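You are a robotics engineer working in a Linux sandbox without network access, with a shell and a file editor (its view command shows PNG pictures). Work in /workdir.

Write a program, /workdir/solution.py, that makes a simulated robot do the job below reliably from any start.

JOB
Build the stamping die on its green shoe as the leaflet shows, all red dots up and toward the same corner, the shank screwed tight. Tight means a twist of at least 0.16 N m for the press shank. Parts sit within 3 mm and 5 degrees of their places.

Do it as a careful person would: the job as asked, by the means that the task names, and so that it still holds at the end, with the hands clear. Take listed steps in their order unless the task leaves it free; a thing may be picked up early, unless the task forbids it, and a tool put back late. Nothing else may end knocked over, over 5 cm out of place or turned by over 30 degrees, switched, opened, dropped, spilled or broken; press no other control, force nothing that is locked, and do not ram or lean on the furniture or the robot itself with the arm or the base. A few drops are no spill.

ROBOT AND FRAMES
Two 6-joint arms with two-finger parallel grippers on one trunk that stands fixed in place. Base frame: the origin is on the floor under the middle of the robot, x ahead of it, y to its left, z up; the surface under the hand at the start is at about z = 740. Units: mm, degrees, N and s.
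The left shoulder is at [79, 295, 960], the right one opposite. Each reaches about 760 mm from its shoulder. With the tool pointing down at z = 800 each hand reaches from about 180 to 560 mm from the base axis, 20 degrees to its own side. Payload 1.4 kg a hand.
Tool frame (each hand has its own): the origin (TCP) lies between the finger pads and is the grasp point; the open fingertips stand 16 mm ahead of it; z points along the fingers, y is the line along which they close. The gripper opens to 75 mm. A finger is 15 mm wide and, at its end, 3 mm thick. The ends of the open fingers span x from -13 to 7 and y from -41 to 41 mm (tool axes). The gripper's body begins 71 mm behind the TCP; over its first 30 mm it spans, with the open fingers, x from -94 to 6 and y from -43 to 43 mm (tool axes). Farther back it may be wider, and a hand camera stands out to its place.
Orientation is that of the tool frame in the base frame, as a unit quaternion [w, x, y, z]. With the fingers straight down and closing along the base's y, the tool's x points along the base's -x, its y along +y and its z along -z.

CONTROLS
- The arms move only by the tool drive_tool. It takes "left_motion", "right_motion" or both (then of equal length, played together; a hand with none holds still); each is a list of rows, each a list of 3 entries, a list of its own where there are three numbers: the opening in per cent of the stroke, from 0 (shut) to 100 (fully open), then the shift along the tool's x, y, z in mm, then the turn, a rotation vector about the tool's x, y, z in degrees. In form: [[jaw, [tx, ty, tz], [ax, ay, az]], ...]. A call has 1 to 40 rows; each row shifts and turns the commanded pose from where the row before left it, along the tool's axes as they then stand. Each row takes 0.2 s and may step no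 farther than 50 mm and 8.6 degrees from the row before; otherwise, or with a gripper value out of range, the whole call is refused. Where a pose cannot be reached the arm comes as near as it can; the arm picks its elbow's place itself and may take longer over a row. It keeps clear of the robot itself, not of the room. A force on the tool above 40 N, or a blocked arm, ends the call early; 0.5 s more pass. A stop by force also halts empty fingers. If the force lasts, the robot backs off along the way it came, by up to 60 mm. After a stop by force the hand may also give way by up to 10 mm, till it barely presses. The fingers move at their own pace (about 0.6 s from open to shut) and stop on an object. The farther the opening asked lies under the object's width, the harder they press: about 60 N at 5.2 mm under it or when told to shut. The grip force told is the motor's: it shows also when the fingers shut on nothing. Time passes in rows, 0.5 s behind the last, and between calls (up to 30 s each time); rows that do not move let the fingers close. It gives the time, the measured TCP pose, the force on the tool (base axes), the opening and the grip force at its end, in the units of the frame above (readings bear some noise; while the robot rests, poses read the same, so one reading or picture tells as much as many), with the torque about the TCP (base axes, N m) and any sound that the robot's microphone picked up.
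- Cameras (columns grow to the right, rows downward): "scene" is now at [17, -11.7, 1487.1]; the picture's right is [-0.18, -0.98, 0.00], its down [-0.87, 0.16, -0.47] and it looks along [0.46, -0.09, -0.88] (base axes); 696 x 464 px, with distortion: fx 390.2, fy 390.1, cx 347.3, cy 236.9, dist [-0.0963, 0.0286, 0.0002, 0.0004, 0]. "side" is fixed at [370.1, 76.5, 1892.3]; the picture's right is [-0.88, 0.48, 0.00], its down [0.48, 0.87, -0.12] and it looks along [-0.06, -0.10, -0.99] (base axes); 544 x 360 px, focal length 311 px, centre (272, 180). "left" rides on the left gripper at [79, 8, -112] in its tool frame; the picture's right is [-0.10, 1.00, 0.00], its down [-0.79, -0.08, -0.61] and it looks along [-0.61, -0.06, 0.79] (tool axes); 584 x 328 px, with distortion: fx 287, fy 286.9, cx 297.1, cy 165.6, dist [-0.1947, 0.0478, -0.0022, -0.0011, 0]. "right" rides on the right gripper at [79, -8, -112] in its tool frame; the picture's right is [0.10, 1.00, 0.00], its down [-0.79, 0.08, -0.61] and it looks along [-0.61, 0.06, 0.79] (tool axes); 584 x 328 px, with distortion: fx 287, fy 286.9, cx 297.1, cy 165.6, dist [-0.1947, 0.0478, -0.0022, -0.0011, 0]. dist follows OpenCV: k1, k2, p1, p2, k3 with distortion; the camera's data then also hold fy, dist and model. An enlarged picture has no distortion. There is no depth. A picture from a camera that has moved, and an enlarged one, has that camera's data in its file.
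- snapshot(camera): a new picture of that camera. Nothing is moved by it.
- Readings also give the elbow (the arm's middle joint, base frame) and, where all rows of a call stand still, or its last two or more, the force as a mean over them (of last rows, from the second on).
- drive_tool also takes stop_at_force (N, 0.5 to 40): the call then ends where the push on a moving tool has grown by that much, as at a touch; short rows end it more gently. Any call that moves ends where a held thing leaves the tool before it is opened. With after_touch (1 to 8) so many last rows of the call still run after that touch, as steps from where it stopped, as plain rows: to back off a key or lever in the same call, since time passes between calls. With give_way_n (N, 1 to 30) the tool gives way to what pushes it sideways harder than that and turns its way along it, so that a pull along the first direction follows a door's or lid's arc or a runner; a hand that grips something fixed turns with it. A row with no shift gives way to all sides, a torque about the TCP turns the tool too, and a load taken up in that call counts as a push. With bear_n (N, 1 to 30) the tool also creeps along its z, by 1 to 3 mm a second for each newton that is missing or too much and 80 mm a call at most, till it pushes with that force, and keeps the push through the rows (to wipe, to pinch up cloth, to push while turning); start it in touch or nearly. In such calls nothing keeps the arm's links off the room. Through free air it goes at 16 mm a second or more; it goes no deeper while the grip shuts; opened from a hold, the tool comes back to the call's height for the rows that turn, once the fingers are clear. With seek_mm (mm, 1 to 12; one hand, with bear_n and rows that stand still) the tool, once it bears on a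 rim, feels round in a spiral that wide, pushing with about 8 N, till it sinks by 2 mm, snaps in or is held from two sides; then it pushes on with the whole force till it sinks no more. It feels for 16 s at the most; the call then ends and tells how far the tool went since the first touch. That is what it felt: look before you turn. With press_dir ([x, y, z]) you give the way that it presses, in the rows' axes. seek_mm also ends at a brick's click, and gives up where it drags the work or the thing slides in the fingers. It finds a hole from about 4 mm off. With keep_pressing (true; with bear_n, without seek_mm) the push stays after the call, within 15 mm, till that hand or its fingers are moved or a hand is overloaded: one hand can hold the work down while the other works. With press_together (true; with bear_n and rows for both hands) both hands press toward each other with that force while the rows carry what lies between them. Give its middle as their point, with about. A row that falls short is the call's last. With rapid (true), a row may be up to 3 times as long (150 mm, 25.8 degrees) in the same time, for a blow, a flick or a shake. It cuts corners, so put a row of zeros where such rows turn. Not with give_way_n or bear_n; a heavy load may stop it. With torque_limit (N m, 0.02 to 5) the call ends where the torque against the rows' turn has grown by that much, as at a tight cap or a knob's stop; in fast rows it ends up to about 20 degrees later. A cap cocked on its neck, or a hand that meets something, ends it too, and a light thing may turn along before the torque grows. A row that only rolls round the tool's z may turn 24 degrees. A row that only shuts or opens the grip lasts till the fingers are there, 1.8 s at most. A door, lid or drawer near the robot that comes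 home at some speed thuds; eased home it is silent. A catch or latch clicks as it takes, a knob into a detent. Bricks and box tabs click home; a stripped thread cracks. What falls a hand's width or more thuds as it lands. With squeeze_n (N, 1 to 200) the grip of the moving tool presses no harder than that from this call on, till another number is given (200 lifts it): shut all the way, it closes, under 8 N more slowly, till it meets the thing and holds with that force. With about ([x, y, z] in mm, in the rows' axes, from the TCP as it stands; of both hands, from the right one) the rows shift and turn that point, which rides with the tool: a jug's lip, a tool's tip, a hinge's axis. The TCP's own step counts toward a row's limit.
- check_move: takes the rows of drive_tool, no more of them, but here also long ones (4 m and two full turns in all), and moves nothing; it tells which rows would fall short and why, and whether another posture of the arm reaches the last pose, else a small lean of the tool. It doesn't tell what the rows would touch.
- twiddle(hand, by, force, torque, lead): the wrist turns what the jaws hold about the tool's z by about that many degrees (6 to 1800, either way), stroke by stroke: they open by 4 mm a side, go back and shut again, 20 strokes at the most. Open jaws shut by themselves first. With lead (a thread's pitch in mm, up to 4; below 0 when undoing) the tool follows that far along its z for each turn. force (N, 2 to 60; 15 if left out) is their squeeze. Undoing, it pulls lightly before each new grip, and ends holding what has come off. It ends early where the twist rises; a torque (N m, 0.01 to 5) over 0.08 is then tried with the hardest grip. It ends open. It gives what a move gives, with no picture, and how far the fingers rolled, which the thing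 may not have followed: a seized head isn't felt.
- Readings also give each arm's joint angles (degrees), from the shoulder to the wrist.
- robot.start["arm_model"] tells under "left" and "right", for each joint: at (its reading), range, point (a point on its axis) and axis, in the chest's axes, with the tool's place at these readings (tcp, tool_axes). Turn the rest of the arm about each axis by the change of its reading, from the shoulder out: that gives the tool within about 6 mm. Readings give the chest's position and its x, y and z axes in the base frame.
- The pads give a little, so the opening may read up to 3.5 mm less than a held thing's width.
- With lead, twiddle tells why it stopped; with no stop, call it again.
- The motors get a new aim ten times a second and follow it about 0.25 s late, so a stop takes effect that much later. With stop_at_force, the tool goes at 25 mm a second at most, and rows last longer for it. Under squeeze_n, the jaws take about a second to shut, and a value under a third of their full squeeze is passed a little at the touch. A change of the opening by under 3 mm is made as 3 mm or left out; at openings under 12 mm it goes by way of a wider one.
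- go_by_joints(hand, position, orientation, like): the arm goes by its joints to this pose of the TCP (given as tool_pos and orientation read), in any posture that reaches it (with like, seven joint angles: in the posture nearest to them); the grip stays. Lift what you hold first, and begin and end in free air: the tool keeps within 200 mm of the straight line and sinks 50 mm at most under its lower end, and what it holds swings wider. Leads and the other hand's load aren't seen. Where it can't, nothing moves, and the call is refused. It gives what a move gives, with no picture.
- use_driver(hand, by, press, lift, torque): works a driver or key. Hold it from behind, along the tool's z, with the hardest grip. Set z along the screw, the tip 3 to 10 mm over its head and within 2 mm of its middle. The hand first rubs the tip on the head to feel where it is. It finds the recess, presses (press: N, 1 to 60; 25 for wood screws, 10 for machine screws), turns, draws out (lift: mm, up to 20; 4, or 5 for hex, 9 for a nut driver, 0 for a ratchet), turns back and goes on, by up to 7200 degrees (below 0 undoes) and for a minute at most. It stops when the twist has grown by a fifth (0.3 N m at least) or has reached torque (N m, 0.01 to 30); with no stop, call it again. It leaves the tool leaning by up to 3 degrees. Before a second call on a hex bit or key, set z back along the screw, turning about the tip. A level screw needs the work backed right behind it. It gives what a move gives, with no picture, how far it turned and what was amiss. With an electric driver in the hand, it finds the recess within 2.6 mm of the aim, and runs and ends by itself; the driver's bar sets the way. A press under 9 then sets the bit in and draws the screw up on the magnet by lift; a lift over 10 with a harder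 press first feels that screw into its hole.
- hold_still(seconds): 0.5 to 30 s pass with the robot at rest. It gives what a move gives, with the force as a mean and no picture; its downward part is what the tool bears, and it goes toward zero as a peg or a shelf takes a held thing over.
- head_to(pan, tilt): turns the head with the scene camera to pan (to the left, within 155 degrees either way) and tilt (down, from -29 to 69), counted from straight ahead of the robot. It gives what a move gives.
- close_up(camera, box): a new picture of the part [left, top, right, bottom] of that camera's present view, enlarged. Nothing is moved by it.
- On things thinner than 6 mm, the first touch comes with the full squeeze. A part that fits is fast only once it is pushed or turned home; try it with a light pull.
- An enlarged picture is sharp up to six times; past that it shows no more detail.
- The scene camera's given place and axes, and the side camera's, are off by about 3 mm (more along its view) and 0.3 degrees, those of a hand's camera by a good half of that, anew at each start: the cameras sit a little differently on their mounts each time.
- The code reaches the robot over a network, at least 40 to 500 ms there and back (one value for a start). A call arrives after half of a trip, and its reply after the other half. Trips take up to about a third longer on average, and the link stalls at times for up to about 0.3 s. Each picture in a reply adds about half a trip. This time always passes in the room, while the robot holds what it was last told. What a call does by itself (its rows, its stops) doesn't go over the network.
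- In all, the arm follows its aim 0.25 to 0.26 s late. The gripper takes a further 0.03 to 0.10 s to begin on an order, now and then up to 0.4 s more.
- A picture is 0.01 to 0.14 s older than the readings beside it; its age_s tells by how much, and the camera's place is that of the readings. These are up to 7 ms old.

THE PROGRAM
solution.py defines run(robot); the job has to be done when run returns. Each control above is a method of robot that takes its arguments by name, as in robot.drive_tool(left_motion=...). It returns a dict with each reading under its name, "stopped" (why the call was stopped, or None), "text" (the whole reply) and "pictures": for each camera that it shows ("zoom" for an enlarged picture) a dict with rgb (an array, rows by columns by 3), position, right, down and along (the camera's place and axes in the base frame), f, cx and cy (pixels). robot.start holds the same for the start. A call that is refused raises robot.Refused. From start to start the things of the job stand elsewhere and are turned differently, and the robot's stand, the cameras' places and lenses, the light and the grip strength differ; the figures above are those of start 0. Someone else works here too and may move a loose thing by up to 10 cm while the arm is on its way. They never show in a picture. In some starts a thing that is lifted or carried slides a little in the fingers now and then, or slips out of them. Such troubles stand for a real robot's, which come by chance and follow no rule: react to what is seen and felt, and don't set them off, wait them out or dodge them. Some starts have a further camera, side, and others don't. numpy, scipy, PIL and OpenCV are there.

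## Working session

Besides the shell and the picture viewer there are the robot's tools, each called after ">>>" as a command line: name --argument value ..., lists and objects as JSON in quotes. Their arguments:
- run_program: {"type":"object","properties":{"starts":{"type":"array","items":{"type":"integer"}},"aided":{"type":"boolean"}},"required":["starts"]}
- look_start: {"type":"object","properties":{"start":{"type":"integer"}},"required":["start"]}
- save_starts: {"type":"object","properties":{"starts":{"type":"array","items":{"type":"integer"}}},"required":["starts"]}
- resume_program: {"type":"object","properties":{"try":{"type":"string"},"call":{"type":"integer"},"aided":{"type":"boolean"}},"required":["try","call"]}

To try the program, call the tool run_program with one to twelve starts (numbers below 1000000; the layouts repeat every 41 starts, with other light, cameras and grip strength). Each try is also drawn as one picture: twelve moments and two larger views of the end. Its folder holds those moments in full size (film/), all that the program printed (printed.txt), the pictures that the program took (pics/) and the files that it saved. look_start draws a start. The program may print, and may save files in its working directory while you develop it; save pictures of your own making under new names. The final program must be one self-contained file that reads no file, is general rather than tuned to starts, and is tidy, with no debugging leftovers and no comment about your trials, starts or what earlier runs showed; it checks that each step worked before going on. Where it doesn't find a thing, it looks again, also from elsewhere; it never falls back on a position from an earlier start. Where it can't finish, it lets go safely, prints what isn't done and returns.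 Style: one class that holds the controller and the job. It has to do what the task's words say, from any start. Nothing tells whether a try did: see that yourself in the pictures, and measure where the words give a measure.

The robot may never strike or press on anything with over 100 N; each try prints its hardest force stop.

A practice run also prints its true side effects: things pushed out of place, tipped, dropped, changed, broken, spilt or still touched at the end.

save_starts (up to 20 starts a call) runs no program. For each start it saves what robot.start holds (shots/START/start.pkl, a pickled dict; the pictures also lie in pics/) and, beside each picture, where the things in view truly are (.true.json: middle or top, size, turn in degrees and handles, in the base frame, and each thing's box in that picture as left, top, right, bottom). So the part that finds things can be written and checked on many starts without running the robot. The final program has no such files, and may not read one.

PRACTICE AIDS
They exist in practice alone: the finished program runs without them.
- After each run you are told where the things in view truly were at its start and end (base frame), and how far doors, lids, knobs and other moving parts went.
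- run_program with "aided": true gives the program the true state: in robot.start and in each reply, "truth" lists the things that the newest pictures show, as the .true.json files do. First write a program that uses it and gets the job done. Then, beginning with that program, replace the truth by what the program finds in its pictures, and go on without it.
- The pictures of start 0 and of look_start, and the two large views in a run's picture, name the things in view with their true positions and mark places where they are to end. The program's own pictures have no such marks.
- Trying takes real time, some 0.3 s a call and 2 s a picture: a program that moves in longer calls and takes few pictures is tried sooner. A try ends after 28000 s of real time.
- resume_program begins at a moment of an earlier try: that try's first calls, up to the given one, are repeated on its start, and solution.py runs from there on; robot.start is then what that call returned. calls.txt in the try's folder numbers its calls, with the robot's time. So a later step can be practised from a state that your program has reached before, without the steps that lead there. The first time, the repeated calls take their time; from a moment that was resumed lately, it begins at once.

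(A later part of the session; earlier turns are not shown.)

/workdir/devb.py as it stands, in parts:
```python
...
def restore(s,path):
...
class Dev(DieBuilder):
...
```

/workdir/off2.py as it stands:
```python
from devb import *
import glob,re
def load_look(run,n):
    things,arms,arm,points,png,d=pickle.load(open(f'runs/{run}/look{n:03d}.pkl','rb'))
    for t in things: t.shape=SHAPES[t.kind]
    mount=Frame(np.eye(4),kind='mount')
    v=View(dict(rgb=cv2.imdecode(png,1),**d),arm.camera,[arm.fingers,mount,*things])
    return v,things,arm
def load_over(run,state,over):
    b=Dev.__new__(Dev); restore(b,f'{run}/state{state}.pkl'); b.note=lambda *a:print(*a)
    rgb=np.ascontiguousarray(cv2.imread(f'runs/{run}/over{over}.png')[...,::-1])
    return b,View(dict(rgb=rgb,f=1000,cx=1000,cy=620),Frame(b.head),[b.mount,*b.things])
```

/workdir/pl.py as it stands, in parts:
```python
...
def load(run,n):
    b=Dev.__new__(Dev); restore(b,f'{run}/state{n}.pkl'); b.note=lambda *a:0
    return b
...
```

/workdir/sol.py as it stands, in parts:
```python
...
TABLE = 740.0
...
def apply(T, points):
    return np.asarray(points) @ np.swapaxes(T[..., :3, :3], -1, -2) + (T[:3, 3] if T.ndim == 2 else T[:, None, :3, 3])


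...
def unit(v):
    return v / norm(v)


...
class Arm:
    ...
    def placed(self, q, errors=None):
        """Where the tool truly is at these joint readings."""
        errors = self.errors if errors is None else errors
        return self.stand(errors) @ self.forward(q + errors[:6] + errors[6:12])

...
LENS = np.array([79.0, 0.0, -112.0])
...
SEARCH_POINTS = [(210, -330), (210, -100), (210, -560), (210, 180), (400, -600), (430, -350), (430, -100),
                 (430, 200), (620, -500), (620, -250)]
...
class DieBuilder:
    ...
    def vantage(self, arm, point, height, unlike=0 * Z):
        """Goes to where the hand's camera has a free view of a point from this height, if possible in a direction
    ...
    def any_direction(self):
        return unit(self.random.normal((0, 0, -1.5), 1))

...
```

>>> run_program --starts '[31,32,33,34,35,36,37,38,39,40]'

```text
start 31: the program ran to its end; ended at 870 s after 552 calls; force stops 0; side effects: none; picture: runs/066_start31/film.png
truly, at the start (base frame, mm): die shoe middle [345.0, -289.0, 756.0], turned 71.0 degrees; die insert middle [403.0, -58.0, 750.0], turned 147.0 degrees; guide pillar middle [490.0, -415.0, 802.0], turned -90.0 degrees; strip guide middle [338.0, -124.0, 747.0], turned -167.0 degrees; die spring middle [515.0, -345.0, 756.0], turned 55.0 degrees; guide pillar middle [490.0, -465.0, 802.0], turned -90.0 degrees; strip guide middle [485.0, -149.0, 747.0], turned -131.0 degrees; die spring middle [599.0, -647.0, 756.0], turned 82.0 degrees; stripper plate middle [289.0, 6.0, 744.0], turned -112.0 degrees; punch plate middle [428.0, 79.0, 746.0], turned -88.0 degrees; round punch middle [490.0, -515.0, 775.0], turned -90.0 degrees; square punch middle [384.0,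 -433.0, 769.0], turned 108.0 degrees; top plate middle [548.0, 97.0, 749.0], turned 91.0 degrees; press shank middle [604.0, -563.0, 753.0], turned 144.0 degrees; shank rest middle [380.0, -540.0, 745.0], turned -90.0 degrees; tool block middle [490.0, -490.0, 755.0], turned -90.0 degrees
truly, at the end (base frame, mm): die shoe middle [345.0, -289.0, 756.0], turned 71.0 degrees; die insert middle [345.0, -288.0, 764.0], turned 71.0 degrees; guide pillar middle [365.0, -234.0, 802.0], turned 66.0 degrees; strip guide middle [318.0, -279.0, 771.0], turned 70.0 degrees; die spring middle [326.0, -343.0, 802.0], turned 96.0 degrees; guide pillar middle [326.0, -343.0, 802.0], turned 73.0 degrees; strip guide middle [373.0, -298.0, 771.0], turned -109.0 degrees; die spring middle [365.0, -233.0, 802.0], turned 34.0 degrees; stripper plate middle [345.0, -289.0, 782.0], turned 71.0 degrees; punch plate middle [345.0, -288.0, 824.0], turned 70.0 degrees; round punch middle [340.0, -304.0, 810.0], turned -81.0 degrees; square punch middle [349.0, -277.0, 810.0], turned -110.0 degrees; top plate middle [345.0, -288.0, 839.0], turned 70.0 degrees; press shank middle [345.0, -288.0, 865.0], turned 87.0 degrees; shank rest middle [382.0, -538.0, 745.0], turned -90.0 degrees
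The die is built.

start 32: the program ran to its end; ended at 966 s after 598 calls; force stops 0; side effects: none; picture: runs/066_start32/film.png
truly, at the start (base frame, mm): die shoe middle [394.0, -188.0, 756.0], turned 116.0 degrees; die insert middle [472.0, 83.0, 750.0], turned 157.0 degrees; guide pillar middle [551.0, -310.0, 802.0], turned -86.0 degrees; strip guide middle [527.0, -157.0, 747.0], turned 121.0 degrees; die spring middle [322.0, -337.0, 756.0], turned -10.0 degrees; guide pillar middle [555.0, -360.0, 802.0], turned -86.0 degrees; strip guide middle [613.0, -61.0, 747.0], turned 156.0 degrees; die spring middle [627.0, -399.0, 756.0], turned -95.0 degrees; stripper plate middle [387.0, 333.0, 744.0], turned -137.0 degrees; punch plate middle [559.0, 194.0, 746.0], turned -28.0 degrees; round punch middle [558.0, -409.0, 775.0], turned -86.0 degrees; square punch middle [473.0, -398.0, 769.0], turned 52.0 degrees; top plate middle [383.0, -19.0, 749.0], turned -164.0 degrees; press shank middle [622.0, -202.0, 753.0], turned -73.0 degrees; shank rest middle [430.0, -390.0, 745.0], turned -90.0 degrees; tool block middle [557.0, -384.0, 755.0], turned -86.0 degrees
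truly, at the end (base frame, mm): die shoe middle [394.0, -188.0, 756.0], turned 115.0 degrees; die insert middle [393.0, -188.0, 764.0], turned 116.0 degrees; guide pillar middle [419.0, -240.0, 802.0], turned 70.0 degrees; strip guide middle [420.0, -175.0, 771.0], turned 115.0 degrees; die spring middle [418.0, -240.0, 802.0], turned 105.0 degrees; guide pillar middle [369.0, -135.0, 802.0], turned 158.0 degrees; strip guide middle [368.0, -200.0, 771.0], turned 115.0 degrees; die spring middle [369.0, -135.0, 802.0], turned -145.0 degrees; stripper plate middle [394.0, -188.0, 782.0], turned 115.0 degrees; punch plate middle [394.0, -187.0, 824.0], turned 115.0 degrees; round punch middle [400.0, -202.0, 810.0], turned -95.0 degrees; square punch middle [389.0, -176.0, 810.0], turned 115.0 degrees; top plate middle [394.0, -187.0, 839.0], turned -64.0 degrees; press shank middle [394.0, -187.0, 865.0], turned -69.0 degrees; shank rest middle [434.0, -391.0, 745.0], turned -90.0 degrees
Setback: the spring isn't where it was.
The die is built.

start 33: the program ran to its end; ended at 741 s after 428 calls; force stops 0; side effects: none; picture: runs/066_start33/film.png
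truly, at the start (base frame, mm): die shoe middle [458.0, -266.0, 756.0], turned 65.0 degrees; die insert middle [396.0, -96.0, 750.0], turned -40.0 degrees; guide pillar middle [440.0, -415.0, 802.0], turned -90.0 degrees; strip guide middle [274.0, -15.0, 747.0], turned 82.0 degrees; die spring middle [216.0, -433.0, 756.0], turned 65.0 degrees; guide pillar middle [440.0, -465.0, 802.0], turned -90.0 degrees; strip guide middle [295.0, -370.0, 747.0], turned 15.0 degrees; die spring middle [290.0, -447.0, 756.0], turned -46.0 degrees; stripper plate middle [247.0, -130.0, 744.0], turned -179.0 degrees; punch plate middle [438.0, 211.0, 746.0], turned -137.0 degrees; round punch middle [440.0, -515.0, 775.0], turned -90.0 degrees; square punch middle [193.0, -358.0, 769.0], turned 165.0 degrees; top plate middle [384.0, 76.0, 749.0], turned -15.0 degrees; press shank middle [355.0, -655.0, 753.0], turned 62.0 degrees; tool block middle [440.0, -490.0, 755.0], turned -90.0 degrees; shank rest middle [330.0, -540.0, 745.0], turned -90.0 degrees
truly, at the end (base frame, mm): die shoe middle [458.0, -266.0, 756.0], turned 65.0 degrees; die insert middle [457.0, -266.0, 764.0], turned 65.0 degrees; guide pillar middle [483.0, -214.0, 802.0], turned 65.0 degrees; strip guide middle [483.0, -278.0, 771.0], turned 65.0 degrees; die spring middle [483.0, -214.0, 802.0], turned -153.0 degrees; guide pillar middle [433.0, -319.0, 802.0], turned 65.0 degrees; strip guide middle [431.0, -253.0, 771.0], turned 65.0 degrees; die spring middle [433.0, -318.0, 802.0], turned 19.0 degrees; stripper plate middle [458.0, -266.0, 782.0], turned 65.0 degrees; punch plate middle [458.0, -267.0, 824.0], turned 65.0 degrees; round punch middle [451.0, -281.0, 810.0], turned 125.0 degrees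; square punch middle [193.0, -358.0, 769.0], turned 165.0 degrees; top plate middle [384.0, 76.0, 749.0], turned -15.0 degrees; press shank middle [355.0, -655.0, 753.0], turned 62.0 degrees; shank rest middle [330.0, -540.0, 745.0], turned -90.0 degrees; tool block middle [440.0, -490.0, 755.0], turned -90.0 degrees
Setback: the square punch can't be found.
Setback: the square punch can't be found.
Setback: the square punch can't be found.
Setback: the square punch can't be found.
Not done: set in the square punch, set in the top plate, screw the shank tight, square up the stack, put the shank's rest back.

start 34: the program ran to its end; ended at 1158 s after 607 calls; force stops 0; side effects: none; picture: runs/066_start34/film.png
truly, at the start (base frame, mm): die shoe middle [484.0, -132.0, 756.0], turned 163.0 degrees; die insert middle [422.0, 24.0, 750.0], turned -42.0 degrees; guide pillar middle [551.0, -410.0, 802.0], turned -84.0 degrees; strip guide middle [364.0, -307.0, 747.0], turned 98.0 degrees; die spring middle [626.0, -248.0, 756.0], turned 106.0 degrees; guide pillar middle [557.0, -460.0, 802.0], turned -84.0 degrees; strip guide middle [528.0, 10.0, 747.0], turned -176.0 degrees; die spring middle [411.0, -605.0, 756.0], turned 8.0 degrees; stripper plate middle [328.0, 175.0, 744.0], turned 78.0 degrees; punch plate middle [440.0, 156.0, 746.0], turned -77.0 degrees; round punch middle [563.0, -509.0, 775.0], turned -84.0 degrees; square punch middle [443.0, -365.0, 769.0], turned 147.0 degrees; top plate middle [602.0, 125.0, 749.0], turned 68.0 degrees; press shank middle [596.0, -324.0, 753.0], turned 178.0 degrees; shank rest middle [430.0, -490.0, 745.0], turned -90.0 degrees; tool block middle [560.0, -484.0, 755.0], turned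 -84.0 degrees
truly, at the end (base frame, mm): die shoe middle [484.0, -132.0, 756.0], turned 163.0 degrees; die insert middle [484.0, -132.0, 764.0], turned 163.0 degrees; guide pillar middle [429.0, -115.0, 802.0], turned -15.0 degrees; strip guide middle [493.0, -104.0, 771.0], turned 163.0 degrees; die spring middle [430.0, -115.0, 802.0], turned 150.0 degrees; guide pillar middle [540.0, -149.0, 802.0], turned 163.0 degrees; strip guide middle [476.0, -159.0, 771.0], turned -17.0 degrees; die spring middle [540.0, -150.0, 802.0], turned -89.0 degrees; stripper plate middle [484.0, -132.0, 782.0], turned 163.0 degrees; punch plate middle [484.0, -132.0, 824.0], turned 163.0 degrees; round punch middle [499.0, -137.0, 810.0], turned 177.0 degrees; square punch middle [472.0, -128.0, 810.0], turned 163.0 degrees; top plate middle [484.0, -132.0, 839.0], turned -17.0 degrees; press shank middle [484.0, -132.0, 865.0], turned -100.0 degrees; shank rest middle [430.0, -492.0, 745.0], turned -90.0 degrees
Setback: the pillar slipped out of the fingers.
The die is built.

start 35: the program ran to its end; ended at 1080 s after 572 calls; force stops 0; side effects: none; picture: runs/066_start35/film.png
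truly, at the start (base frame, mm): die shoe middle [509.0, -186.0, 756.0], turned 55.0 degrees; die insert middle [660.0, -180.0, 750.0], turned -171.0 degrees; guide pillar middle [641.0, -388.0, 802.0], turned -86.0 degrees; strip guide middle [338.0, -178.0, 747.0], turned 61.0 degrees; die spring middle [351.0, -300.0, 756.0], turned -14.0 degrees; guide pillar middle [644.0, -438.0, 802.0], turned -86.0 degrees; strip guide middle [424.0, -25.0, 747.0], turned -166.0 degrees; die spring middle [700.0, -265.0, 756.0], turned -172.0 degrees; stripper plate middle [390.0, 122.0, 744.0], turned -115.0 degrees; punch plate middle [512.0, 111.0, 746.0], turned -98.0 degrees; round punch middle [647.0, -488.0, 775.0], turned -86.0 degrees; square punch middle [567.0, -625.0, 769.0], turned 64.0 degrees; top plate middle [647.0, 3.0, 749.0], turned -174.0 degrees; press shank middle [479.0, -427.0, 753.0], turned 60.0 degrees; shank rest middle [480.0, -590.0, 745.0], turned -90.0 degrees
truly, at the end (base frame, mm): die shoe middle [509.0, -186.0, 756.0], turned 55.0 degrees; die insert middle [509.0, -186.0, 764.0], turned 55.0 degrees; guide pillar middle [475.0, -233.0, 802.0], turned -70.0 degrees; strip guide middle [533.0, -203.0, 771.0], turned 54.0 degrees; die spring middle [475.0, -233.0, 802.0], turned 40.0 degrees; guide pillar middle [543.0, -139.0, 802.0], turned -82.0 degrees; strip guide middle [485.0, -169.0, 771.0], turned 55.0 degrees; die spring middle [544.0, -139.0, 802.0], turned 136.0 degrees; stripper plate middle [509.0, -186.0, 782.0], turned 54.0 degrees; punch plate middle [509.0, -186.0, 824.0], turned 54.0 degrees; round punch middle [500.0, -198.0, 810.0], turned -52.0 degrees; square punch middle [517.0, -176.0, 810.0], turned 54.0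 degrees; top plate middle [510.0, -186.0, 839.0], turned -126.0 degrees; press shank middle [510.0, -186.0, 865.0], turned 91.0 degrees
Setback: the stripper isn't where it was.
The die is built.

start 36: the program ran to its end; ended at 955 s after 582 calls; force stops 0; side effects: none; picture: runs/066_start36/film.png
truly, at the start (base frame, mm): die shoe middle [351.0, -126.0, 756.0], turned -86.0 degrees; die insert middle [346.0, 59.0, 750.0], turned -56.0 degrees; guide pillar middle [430.0, -320.0, 802.0], turned -96.0 degrees; strip guide middle [421.0, 126.0, 747.0], turned 76.0 degrees; die spring middle [317.0, -291.0, 756.0], turned 139.0 degrees; guide pillar middle [424.0, -369.0, 802.0], turned -96.0 degrees; strip guide middle [219.0, -160.0, 747.0], turned 22.0 degrees; die spring middle [269.0, 25.0, 756.0], turned -78.0 degrees; stripper plate middle [207.0, 278.0, 744.0], turned -72.0 degrees; punch plate middle [383.0, 252.0, 746.0], turned -19.0 degrees; round punch middle [418.0, -419.0, 775.0], turned -96.0 degrees; square punch middle [498.0, -238.0, 769.0], turned -12.0 degrees; top plate middle [467.0, -106.0, 749.0], turned 90.0 degrees; press shank middle [199.0, -429.0, 753.0], turned 5.0 degrees; shank rest middle [330.0, -390.0, 745.0], turned -90.0 degrees; tool block middle [421.0, -394.0, 755.0], turned -96.0 degrees
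truly, at the end (base frame, mm): die shoe middle [351.0, -126.0, 756.0], turned -86.0 degrees; die insert middle [350.0, -127.0, 764.0], turned -86.0 degrees; guide pillar middle [355.0, -184.0, 802.0], turned -89.0 degrees; strip guide middle [321.0, -129.0, 771.0], turned -86.0 degrees; die spring middle [348.0, -68.0, 802.0], turned 70.0 degrees; guide pillar middle [347.0, -68.0, 802.0], turned -75.0 degrees; strip guide middle [379.0, -124.0, 771.0], turned 95.0 degrees; die spring middle [355.0, -184.0, 802.0], turned -160.0 degrees; stripper plate middle [351.0, -126.0, 782.0], turned -86.0 degrees; punch plate middle [352.0, -127.0, 824.0], turned -87.0 degrees; round punch middle [350.0, -110.0, 810.0], turned 63.0 degrees; square punch middle [352.0, -138.0, 810.0], turned 94.0 degrees; top plate middle [352.0, -126.0, 839.0], turned 94.0 degrees; press shank middle [352.0, -126.0, 865.0], turned -55.0 degrees; shank rest middle [331.0, -391.0, 745.0], turned -90.0 degrees; tool block middle [421.0, -394.0, 755.0], turned -96.0 degrees
The die is built.

start 37: the program ran to its end; ended at 1182 s after 661 calls; force stops 0; side effects: none; picture: runs/066_start37/film.png
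truly, at the start (base frame, mm): die shoe middle [385.0, -62.0, 756.0], turned -86.0 degrees; die insert middle [386.0, 102.0, 750.0], turned -102.0 degrees; guide pillar middle [423.0, -240.0, 802.0], turned -82.0 degrees; strip guide middle [255.0, -229.0, 747.0], turned 14.0 degrees; die spring middle [181.0, -56.0, 756.0], turned 164.0 degrees; guide pillar middle [429.0, -289.0, 802.0], turned -82.0 degrees; strip guide middle [516.0, -149.0, 747.0], turned -95.0 degrees; die spring middle [561.0, -441.0, 756.0], turned -105.0 degrees; stripper plate middle [244.0, 71.0, 744.0], turned 128.0 degrees; punch plate middle [378.0, 291.0, 746.0], turned -86.0 degrees; round punch middle [436.0, -339.0, 775.0], turned -82.0 degrees; square punch middle [278.0, -315.0, 769.0], turned -62.0 degrees; top plate middle [507.0, 76.0, 749.0], turned 99.0 degrees; press shank middle [270.0, -125.0, 753.0], turned -153.0 degrees; tool block middle [433.0, -314.0, 755.0], turned -82.0 degrees; shank rest middle [330.0, -390.0, 745.0], turned -90.0 degrees
truly, at the end (base frame, mm): die shoe middle [385.0, -62.0, 756.0], turned -86.0 degrees; die insert middle [385.0, -63.0, 764.0], turned -86.0 degrees; guide pillar middle [383.0, -3.0, 802.0], turned -120.0 degrees; strip guide middle [356.0, -64.0, 771.0], turned 94.0 degrees; die spring middle [388.0, -119.0, 802.0], turned -55.0 degrees; guide pillar middle [388.0, -119.0, 802.0], turned -77.0 degrees; strip guide middle [414.0, -60.0, 771.0], turned -87.0 degrees; die spring middle [383.0, -3.0, 802.0], turned -87.0 degrees; stripper plate middle [386.0, -61.0, 782.0], turned -87.0 degrees; punch plate middle [386.0, -61.0, 824.0], turned -88.0 degrees; round punch middle [385.0, -45.0, 810.0], turned 107.0 degrees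; square punch middle [386.0, -73.0, 810.0], turned 92.0 degrees; top plate middle [386.0, -60.0, 839.0], turned -89.0 degrees; press shank middle [386.0, -60.0, 865.0], turned -77.0 degrees; shank rest middle [333.0, -390.0, 745.0], turned -91.0 degrees
Setback: the spring isn't where it was.
Setback: the hand met something at the spring.
Setback: the spring can't be reached.
Setback: the spring can't be reached.
Setback: the spring isn't where it was.
The die is built.

start 38: the program ran to its end; ended at 727 s after 519 calls; force stops 0; side effects: none; picture: runs/066_start38/film.png
truly, at the start (base frame, mm): die shoe middle [394.0, -242.0, 756.0], turned -161.0 degrees; die insert middle [547.0, -139.0, 750.0], turned 157.0 degrees; guide pillar middle [456.0, -452.0, 802.0], turned -72.0 degrees; strip guide middle [590.0, -346.0, 747.0], turned -86.0 degrees; die spring middle [601.0, -492.0, 756.0], turned -91.0 degrees; guide pillar middle [471.0, -499.0, 802.0], turned -72.0 degrees; strip guide middle [275.0, -371.0, 747.0], turned 93.0 degrees; die spring middle [334.0, -359.0, 756.0], turned -77.0 degrees; stripper plate middle [318.0, 126.0, 744.0], turned -103.0 degrees; punch plate middle [416.0, 54.0, 746.0], turned -82.0 degrees; round punch middle [487.0, -547.0, 775.0], turned -72.0 degrees; square punch middle [568.0, -237.0, 769.0], turned 2.0 degrees; top plate middle [612.0, 117.0, 749.0], turned -138.0 degrees; press shank middle [270.0, -457.0, 753.0], turned 108.0 degrees; shank rest middle [380.0, -540.0, 745.0], turned -90.0 degrees; tool block middle [479.0, -523.0, 755.0], turned -72.0 degrees
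truly, at the end (base frame, mm): die shoe middle [394.0, -242.0, 756.0], turned -161.0 degrees; die insert middle [394.0, -243.0, 764.0], turned -161.0 degrees; guide pillar middle [340.0, -261.0, 802.0], turned -99.0 degrees; strip guide middle [403.0, -270.0, 771.0], turned 19.0 degrees; die spring middle [339.0, -260.0, 802.0], turned -145.0 degrees; guide pillar middle [449.0, -224.0, 802.0], turned -84.0 degrees; strip guide middle [385.0, -215.0, 771.0], turned -161.0 degrees; die spring middle [449.0, -223.0, 802.0], turned -161.0 degrees; stripper plate middle [394.0, -242.0, 782.0], turned -161.0 degrees; punch plate middle [395.0, -242.0, 824.0], turned -162.0 degrees; round punch middle [410.0, -238.0, 810.0], turned -178.0 degrees; square punch middle [383.0, -246.0, 810.0], turned 19.0 degrees; top plate middle [395.0, -242.0, 839.0], turned -161.0 degrees; press shank middle [395.0, -242.0, 865.0], turned -79.0 degrees; shank rest middle [384.0, -541.0, 745.0], turned -90.0 degrees; tool block middle [479.0, -523.0, 755.0], turned -72.0 degrees
The die is built.

start 39: the program ran to its end; ended at 1239 s after 617 calls; force stops 0; side effects: none; picture: runs/066_start39/film.png
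truly, at the start (base frame, mm): die shoe middle [348.0, -155.0, 756.0], turned 129.0 degrees; die insert middle [204.0, -58.0, 750.0], turned 119.0 degrees; guide pillar middle [472.0, -444.0, 802.0], turned -92.0 degrees; strip guide middle [211.0, -258.0, 747.0], turned 110.0 degrees; die spring middle [517.0, -225.0, 756.0], turned 110.0 degrees; guide pillar middle [470.0, -494.0, 802.0], turned -92.0 degrees; strip guide middle [246.0, -352.0, 747.0], turned -145.0 degrees; die spring middle [269.0, -568.0, 756.0], turned 63.0 degrees; stripper plate middle [244.0, 134.0, 744.0], turned -98.0 degrees; punch plate middle [342.0, 84.0, 746.0], turned -84.0 degrees; round punch middle [469.0, -544.0, 775.0], turned -92.0 degrees; square punch middle [249.0, -447.0, 769.0], turned 148.0 degrees; top plate middle [487.0, 95.0, 749.0], turned -128.0 degrees; press shank middle [395.0, -372.0, 753.0], turned -23.0 degrees; shank rest middle [330.0, -540.0, 745.0], turned -90.0 degrees; tool block middle [470.0, -519.0, 755.0], turned -92.0 degrees
truly, at the end (base frame, mm): die shoe middle [348.0, -155.0, 756.0], turned 129.0 degrees; die insert middle [348.0, -156.0, 764.0], turned 129.0 degrees; guide pillar middle [384.0, -201.0, 802.0], turned 143.0 degrees; strip guide middle [326.0, -174.0, 771.0], turned 129.0 degrees; die spring middle [312.0, -111.0, 802.0], turned 165.0 degrees; guide pillar middle [312.0, -111.0, 802.0], turned -18.0 degrees; strip guide middle [370.0, -137.0, 771.0], turned -51.0 degrees; die spring middle [383.0, -201.0, 802.0], turned 178.0 degrees; stripper plate middle [348.0, -156.0, 782.0], turned 129.0 degrees; punch plate middle [348.0, -156.0, 824.0], turned 129.0 degrees; square punch middle [341.0, -147.0, 810.0], turned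 -52.0 degrees; top plate middle [347.0, -156.0, 839.0], turned 129.0 degrees; press shank middle [347.0, -156.0, 865.0], turned -40.0 degrees; shank rest middle [332.0, -543.0, 745.0], turned -90.0 degrees
Setback: the guide isn't where it was.
Setback: the guide slipped out of the fingers.
Setback: the pillar slid in the fingers.
Setback: the stripper slipped out of the fingers.
The die is built.

start 40: the program ran to its end; ended at 1233 s after 751 calls; force stops 0; side effects: none; picture: runs/066_start40/film.png
truly, at the start (base frame, mm): die shoe middle [382.0, -87.0, 756.0], turned 173.0 degrees; die insert middle [532.0, 137.0, 750.0], turned -22.0 degrees; guide pillar middle [536.0, -303.0, 802.0], turned -85.0 degrees; strip guide middle [551.0, 22.0, 747.0], turned -134.0 degrees; die spring middle [627.0, -64.0, 756.0], turned -149.0 degrees; guide pillar middle [540.0, -353.0, 802.0], turned -85.0 degrees; strip guide middle [605.0, -159.0, 747.0], turned -35.0 degrees; die spring middle [527.0, -192.0, 756.0], turned -23.0 degrees; stripper plate middle [312.0, 189.0, 744.0], turned 86.0 degrees; punch plate middle [423.0, 238.0, 746.0], turned 71.0 degrees; round punch middle [545.0, -402.0, 775.0], turned -85.0 degrees; square punch middle [441.0, -223.0, 769.0], turned -165.0 degrees; top plate middle [635.0, 231.0, 749.0], turned 90.0 degrees; press shank middle [309.0, -449.0, 753.0], turned 152.0 degrees; shank rest middle [430.0, -390.0, 745.0], turned -90.0 degrees; tool block middle [543.0, -378.0, 755.0], turned -85.0 degrees
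truly, at the end (base frame, mm): die shoe middle [382.0, -87.0, 756.0], turned 173.0 degrees; die insert middle [381.0, -86.0, 764.0], turned 173.0 degrees; guide pillar middle [324.0, -79.0, 802.0], turned -65.0 degrees; strip guide middle [378.0, -116.0, 771.0], turned 172.0 degrees; die spring middle [325.0, -79.0, 802.0], turned 157.0 degrees; guide pillar middle [439.0, -95.0, 802.0], turned -49.0 degrees; strip guide middle [385.0, -58.0, 771.0], turned -8.0 degrees; die spring middle [439.0, -95.0, 802.0], turned -167.0 degrees; stripper plate middle [382.0, -87.0, 782.0], turned 172.0 degrees; punch plate middle [382.0, -87.0, 824.0], turned 172.0 degrees; round punch middle [398.0, -89.0, 810.0], turned -23.0 degrees; square punch middle [370.0, -86.0, 810.0], turned 172.0 degrees; top plate middle [382.0, -87.0, 839.0], turned -8.0 degrees; press shank middle [382.0, -87.0, 865.0], turned -129.0 degrees; shank rest middle [430.0, -391.0, 745.0], turned -90.0 degrees
Setback: the stripper isn't where it was.
Setback: the punch plate slipped out of the fingers.
The die is built.
```

```bash
cd /workdir; cp solution.py final_066.py; cp -r src src_v11; ls runs/066_start39/film runs/066_start33/film; awk '{print $1,$2,$4}' runs/066_start33/calls.txt | head -45 | paste - - - ; ls runs/066_start33/pics | grep png | sed -n 1,40p | paste -s; ls runs/066_start33/pics | grep png | tail -60 | paste -s; cat mont.py
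```

```text
runs/066_start33/film:
00_0s.png
01_43s.png
02_79s.png
03_109s.png
04_140s.png
05_179s.png
06_247s.png
07_315s.png
08_391s.png
09_490s.png
10_609s.png
11_741s.png

runs/066_start39/film:
00_0s.png
01_56s.png
02_93s.png
03_143s.png
04_207s.png
05_289s.png
06_387s.png
07_545s.png
08_748s.png
09_927s.png
10_1088s.png
11_1239s.png
1 0.1 close_up	2 0.3 close_up	3 1.7 head_to
4 5.5 drive_tool	5 10.3 drive_tool	6 10.4 close_up
7 10.6 close_up	8 10.8 close_up	9 10.9 close_up
10 11.1 close_up	11 11.3 close_up	12 11.4 close_up
13 11.6 close_up	14 11.8 close_up	15 36.3 drive_tool
16 36.4 close_up	17 39.7 drive_tool	18 39.8 close_up
19 42.9 drive_tool	20 43.0 close_up	21 47.7 drive_tool
22 47.8 close_up	23 55.3 drive_tool	24 55.4 close_up
25 57.7 drive_tool	26 64.6 drive_tool	27 64.7 close_up
28 67.0 drive_tool	29 67.1 close_up	30 73.3 drive_tool
31 73.4 close_up	32 78.6 drive_tool	33 81.5 drive_tool
34 81.6 close_up	35 84.8 drive_tool	36 84.9 close_up
37 89.4 drive_tool	38 89.5 close_up	39 94.3 drive_tool
40 98.3 drive_tool	41 98.4 close_up	42 102.6 drive_tool
43 106.4 drive_tool	44 106.5 close_up	45 108.9 drive_tool
000_left.png	000_right.png	000_scene.png	000_side.png	001_zoom.png	002_zoom.png	007_zoom.png	008_zoom.png	010_zoom.png	011_zoom.png	012_zoom.png	013_zoom.png	014_zoom.png	015_zoom.png	016_zoom.png	019_zoom.png	021_zoom.png	024_zoom.png	026_zoom.png	029_zoom.png	033_zoom.png	035_zoom.png	038_zoom.png	042_zoom.png	045_zoom.png	047_zoom.png	051_zoom.png	055_zoom.png	058_zoom.png	060_zoom.png	062_zoom.png	065_zoom.png	068_zoom.png	071_zoom.png	073_zoom.png	075_zoom.png	077_zoom.png	079_zoom.png	083_zoom.png	086_zoom.png
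356_zoom.png	358_zoom.png	361_zoom.png	363_zoom.png	364_zoom.png	365_zoom.png	366_zoom.png	367_zoom.png	368_zoom.png	369_zoom.png	370_zoom.png	371_zoom.png	374_zoom.png	376_zoom.png	378_zoom.png	381_zoom.png	385_zoom.png	387_zoom.png	389_zoom.png	392_zoom.png	396_zoom.png	398_zoom.png	400_zoom.png	401_zoom.png	402_zoom.png	403_zoom.png	404_zoom.png	405_zoom.png	406_zoom.png	407_zoom.png	408_zoom.png	410_zoom.png	412_zoom.png	414_zoom.png	418_zoom.png	421_zoom.png	423_zoom.png	425_zoom.png	429_zoom.png	432_zoom.png	434_zoom.png	436_zoom.png	437_zoom.png	438_zoom.png	439_zoom.png	440_zoom.png	441_zoom.png	442_zoom.png	443_zoom.png	444_zoom.png	446_zoom.png	449_zoom.png	452_zoom.png	455_zoom.png	458_zoom.png	460_zoom.png	463_zoom.png	466_zoom.png	469_zoom.png	471_zoom.png
import sys,cv2,numpy as np
# mont.py out cols width files...
out,cols,w=sys.argv[1],int(sys.argv[2]),int(sys.argv[3])
ims=[]
for f in sys.argv[4:]:
    im=cv2.imread(f); im=cv2.resize(im,(w,int(w*im.shape[0]/im.shape[1])),interpolation=cv2.INTER_AREA)
    cv2.putText(im,f.split('/')[-1][:-4],(4,16),0,0.55,(0,0,255),1,cv2.LINE_AA); ims.append(im)
h=max(i.shape[0] for i in ims); ims=[np.pad(i,((0,h-i.shape[0]),(0,0),(0,0))) for i in ims]
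while len(ims)%cols: ims.append(0*ims[0])
cv2.imwrite(out,np.vstack([np.hstack(ims[k:k+cols]) for k in range(0,len(ims),cols)]))
```

View /workdir/runs/066_start39/film.png

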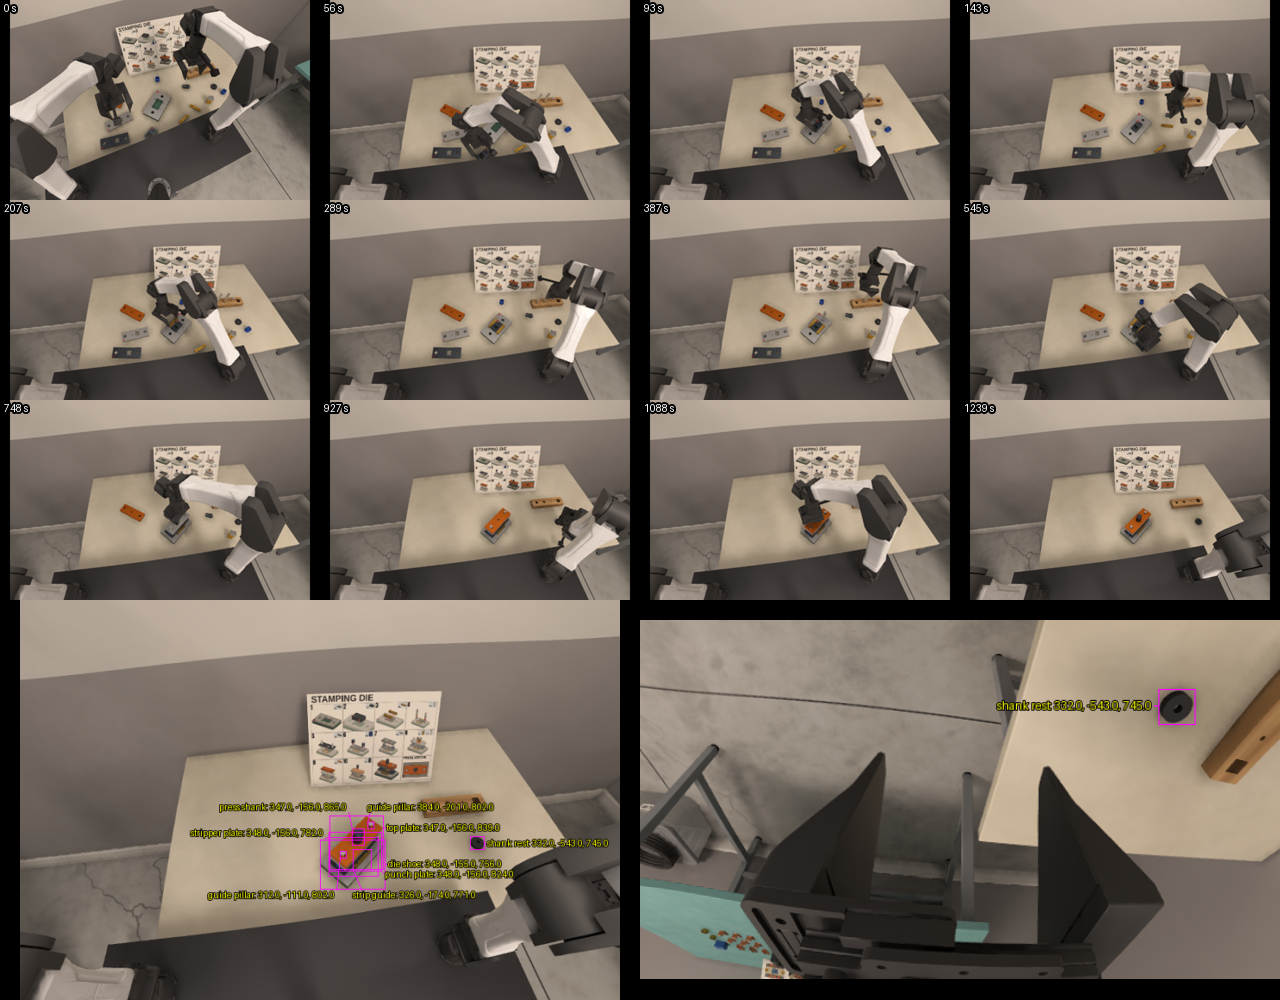

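```bash
cd /workdir && python3 mont.py v/a.png 4 390 $(for n in 012 019 021 024 026 029 374 376 378 381 410 412 414 446 449 452; do echo runs/066_start33/pics/${n}_zoom.png; done); awk '$2>835 && $2<905 && $4=="close_up"{print $1,$2}' runs/066_start39/calls.txt | paste -s; python3 - <<'EOF'
import glob,json,re
L=[l.split() for l in open('runs/066_start39/calls.txt')]
t=[float(l[1]) for l in L if l[3]=='close_up']
P=sorted(glob.glob('runs/066_start39/pics/*_zoom.png')); print(len(t),len(P))
sel=[p for p,s in zip(P,t) if 735<s<900]; print(len(sel)); import os
os.system('python3 mont.py v/b.png 6 260 '+' '.join(sel[::max(1,len(sel)//24)][:30]))
EOF
```

```text
433 837.3	435 843.5	437 846.6	439 848.8	441 851.8	443 853.9	446 859.0	448 864.9	450 866.9	453 871.6	456 876.7	458 879.2	460 882.9	463 887.6	465 901.0	467 904.0
296 296
38
```

View /workdir/v/a.png

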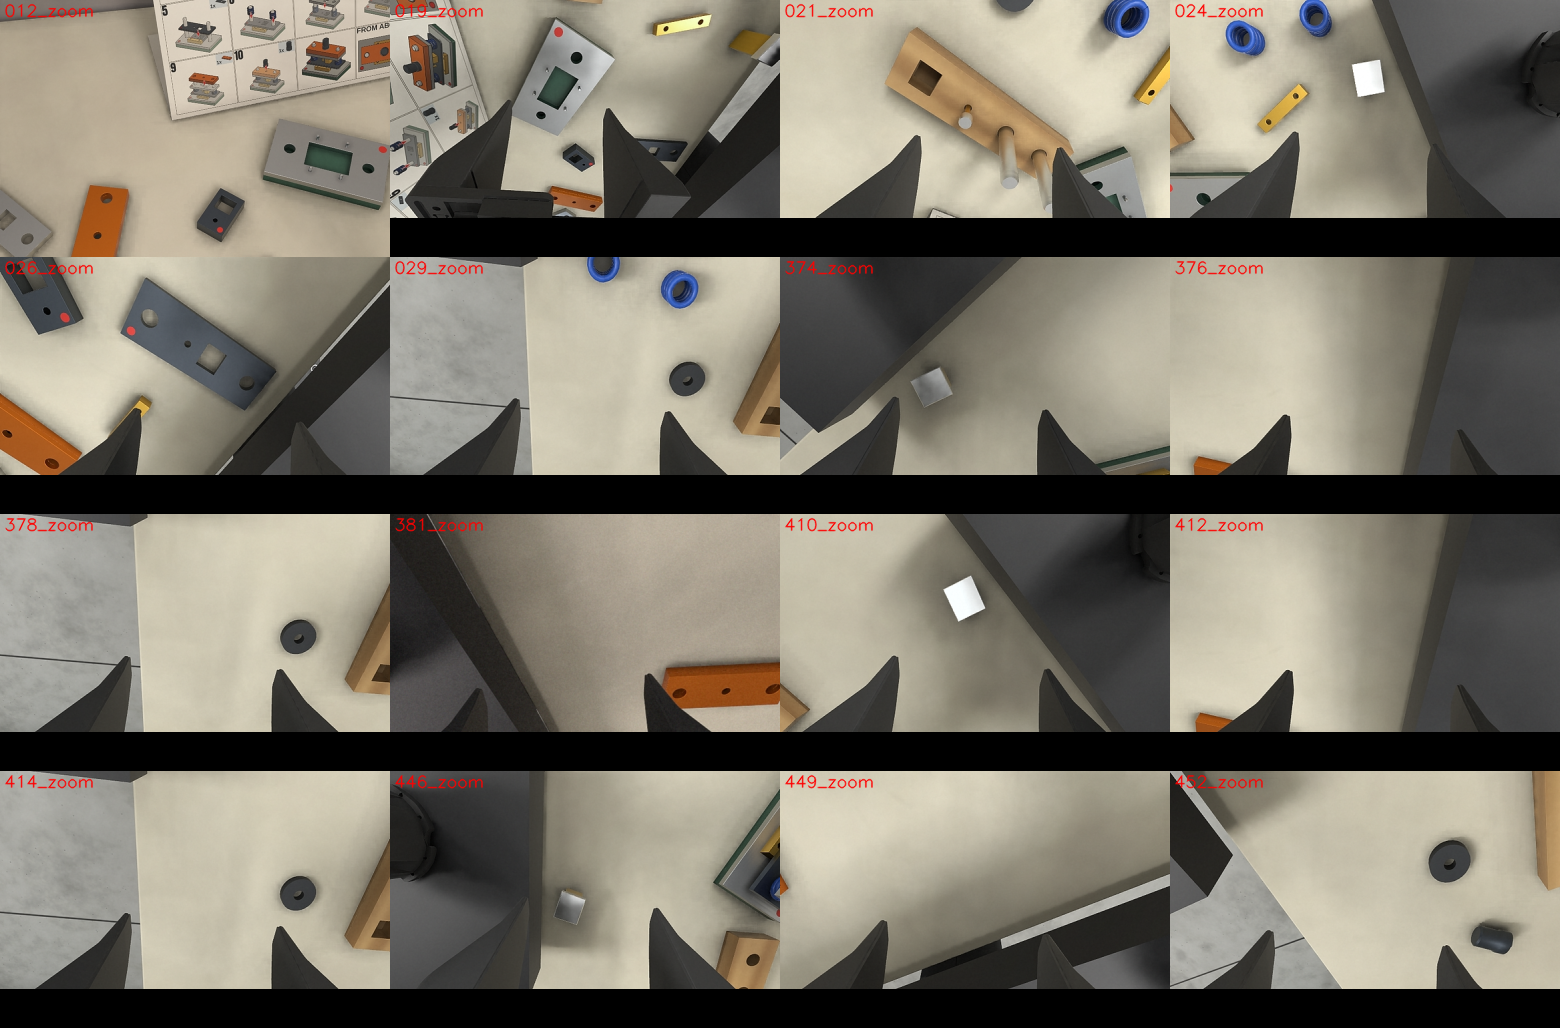

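View /workdir/v/b.png

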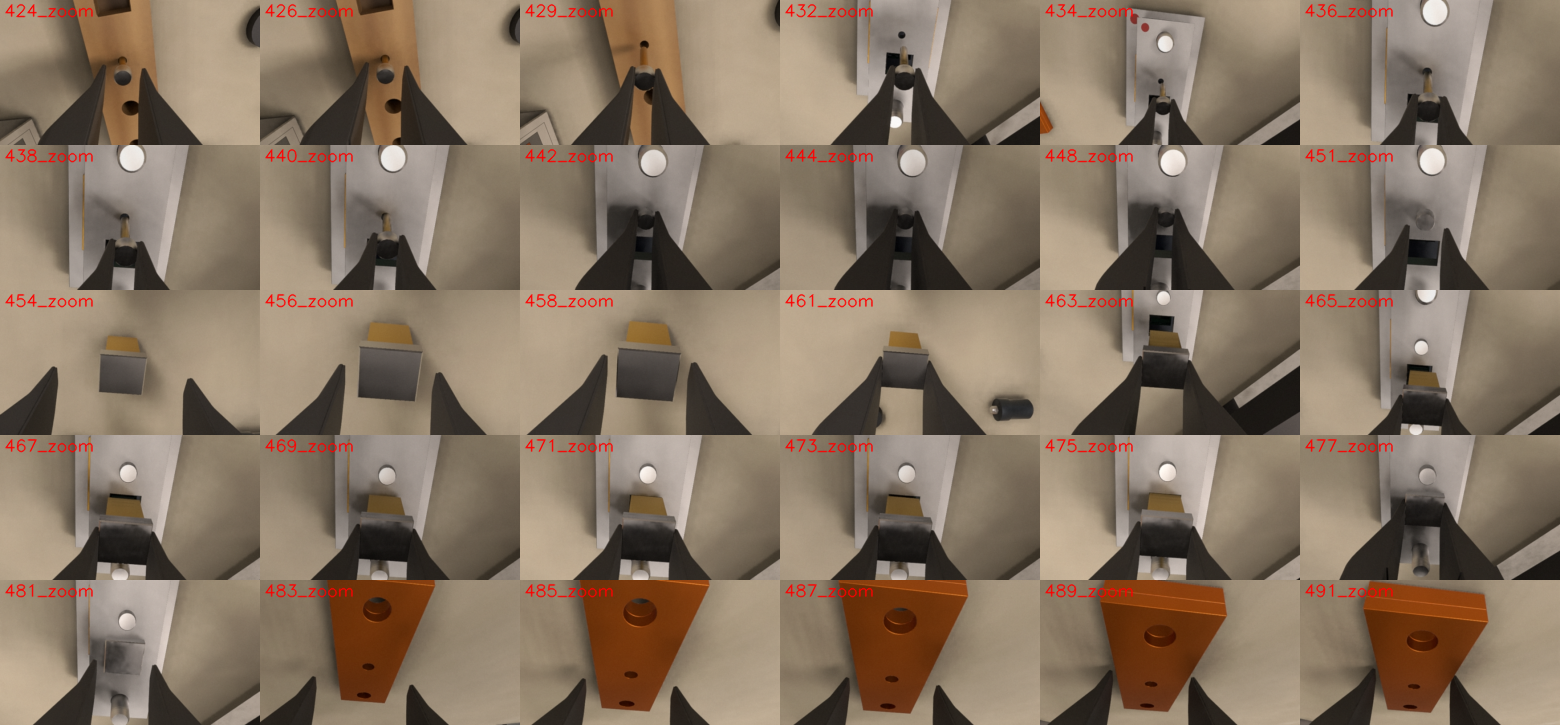

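```bash
cd /workdir && cat > t_v.py <<'EOF'
from off2 import *
import json
for n in ('024','374','410','446'):
    d=json.load(open(f'runs/066_start33/pics/{n}_zoom.json')); e=np.array(d['position']); r=np.array([193,-358,769])-e
    print(n,e.round(),'off vertical at punch',np.degrees(np.arccos(-unit(r)[2])).round(),'along',np.round(d['along'],2))
b=Dev.__new__(Dev); restore(b,'064_start170/state3.pkl'); b.note=lambda *a:None
got=[]
b.travel=lambda arm,q: got.append(arm.placed(q))
for pt in SEARCH_POINTS:
    arm=b.left if pt[1]>0 else b.right; p=np.array([*pt,TABLE]); row=[]
    for un in [b.any_direction() for _ in range(6)]+[-Z]:
        got.clear()
        if b.vantage(arm,p,320,un):
            eye=apply(got[0],LENS); r=unit(p-eye); row.append(f'{np.degrees(np.arccos(-r[2])):3.0f}@{np.degrees(np.arctan2(-r[1],-r[0])):4.0f}')
        else: row.append('   none ')
    print(pt,' | '.join(row))
EOF
OMP_NUM_THREADS=1 python3 t_v.py
```

```text
024 [ 208. -356. 1061.] off vertical at punch 3.0 along [ 0.09  0.29 -0.95]
374 [ 188. -314. 1060.] off vertical at punch 9.0 along [ 0.24 -0.18 -0.95]
410 [ 199. -353. 1061.] off vertical at punch 2.0 along [ 0.17  0.25 -0.95]
446 [ 204. -300. 1060.] off vertical at punch 11.0 along [ 0.05 -0.31 -0.95]
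(210, -330)   5@-120 |   5@-120 |   5@  90 |   5@-135 |   5@-135 |   5@-135 |   5@-135
(210, -100)  25@ -30 |  25@ -45 |  35@ -60 |  25@ -75 |  35@ -90 |  25@ -30 |  35@ -60
(210, -560)  35@  90 |  25@  90 |  25@  90 |  25@  90 |  25@  90 |  25@  90 |  45@  75
(210, 180)  25@  90 |   5@-105 |  25@  90 |  35@  75 |  25@  90 |  25@  90 |  35@  75
(400, -600)  35@ 150 |  35@ 150 |  35@ 150 |  35@ 150 |  35@ 150 |  35@ 150 |  45@ 120
(430, -350)  25@-180 |  25@-105 |  35@-120 |  25@-105 |  25@-105 |  25@-105 |  45@-135
(430, -100)  25@-150 |  45@-105 |  25@-150 |  25@-150 |  15@ 105 |  25@-150 |  45@-105
(430, 200)  25@-120 |  25@-120 |  25@ 165 |  25@-120 |  25@-120 |  25@  90 |  45@ 135
(620, -500)  55@ 150 |  45@-165 |  45@-165 |  45@-165 |  55@ 150 |  45@-165 |  45@-165
(620, -250)  45@-135 |  45@-180 |  35@-180 |  35@-180 |  55@-150 |  45@-135 |  45@-135
```

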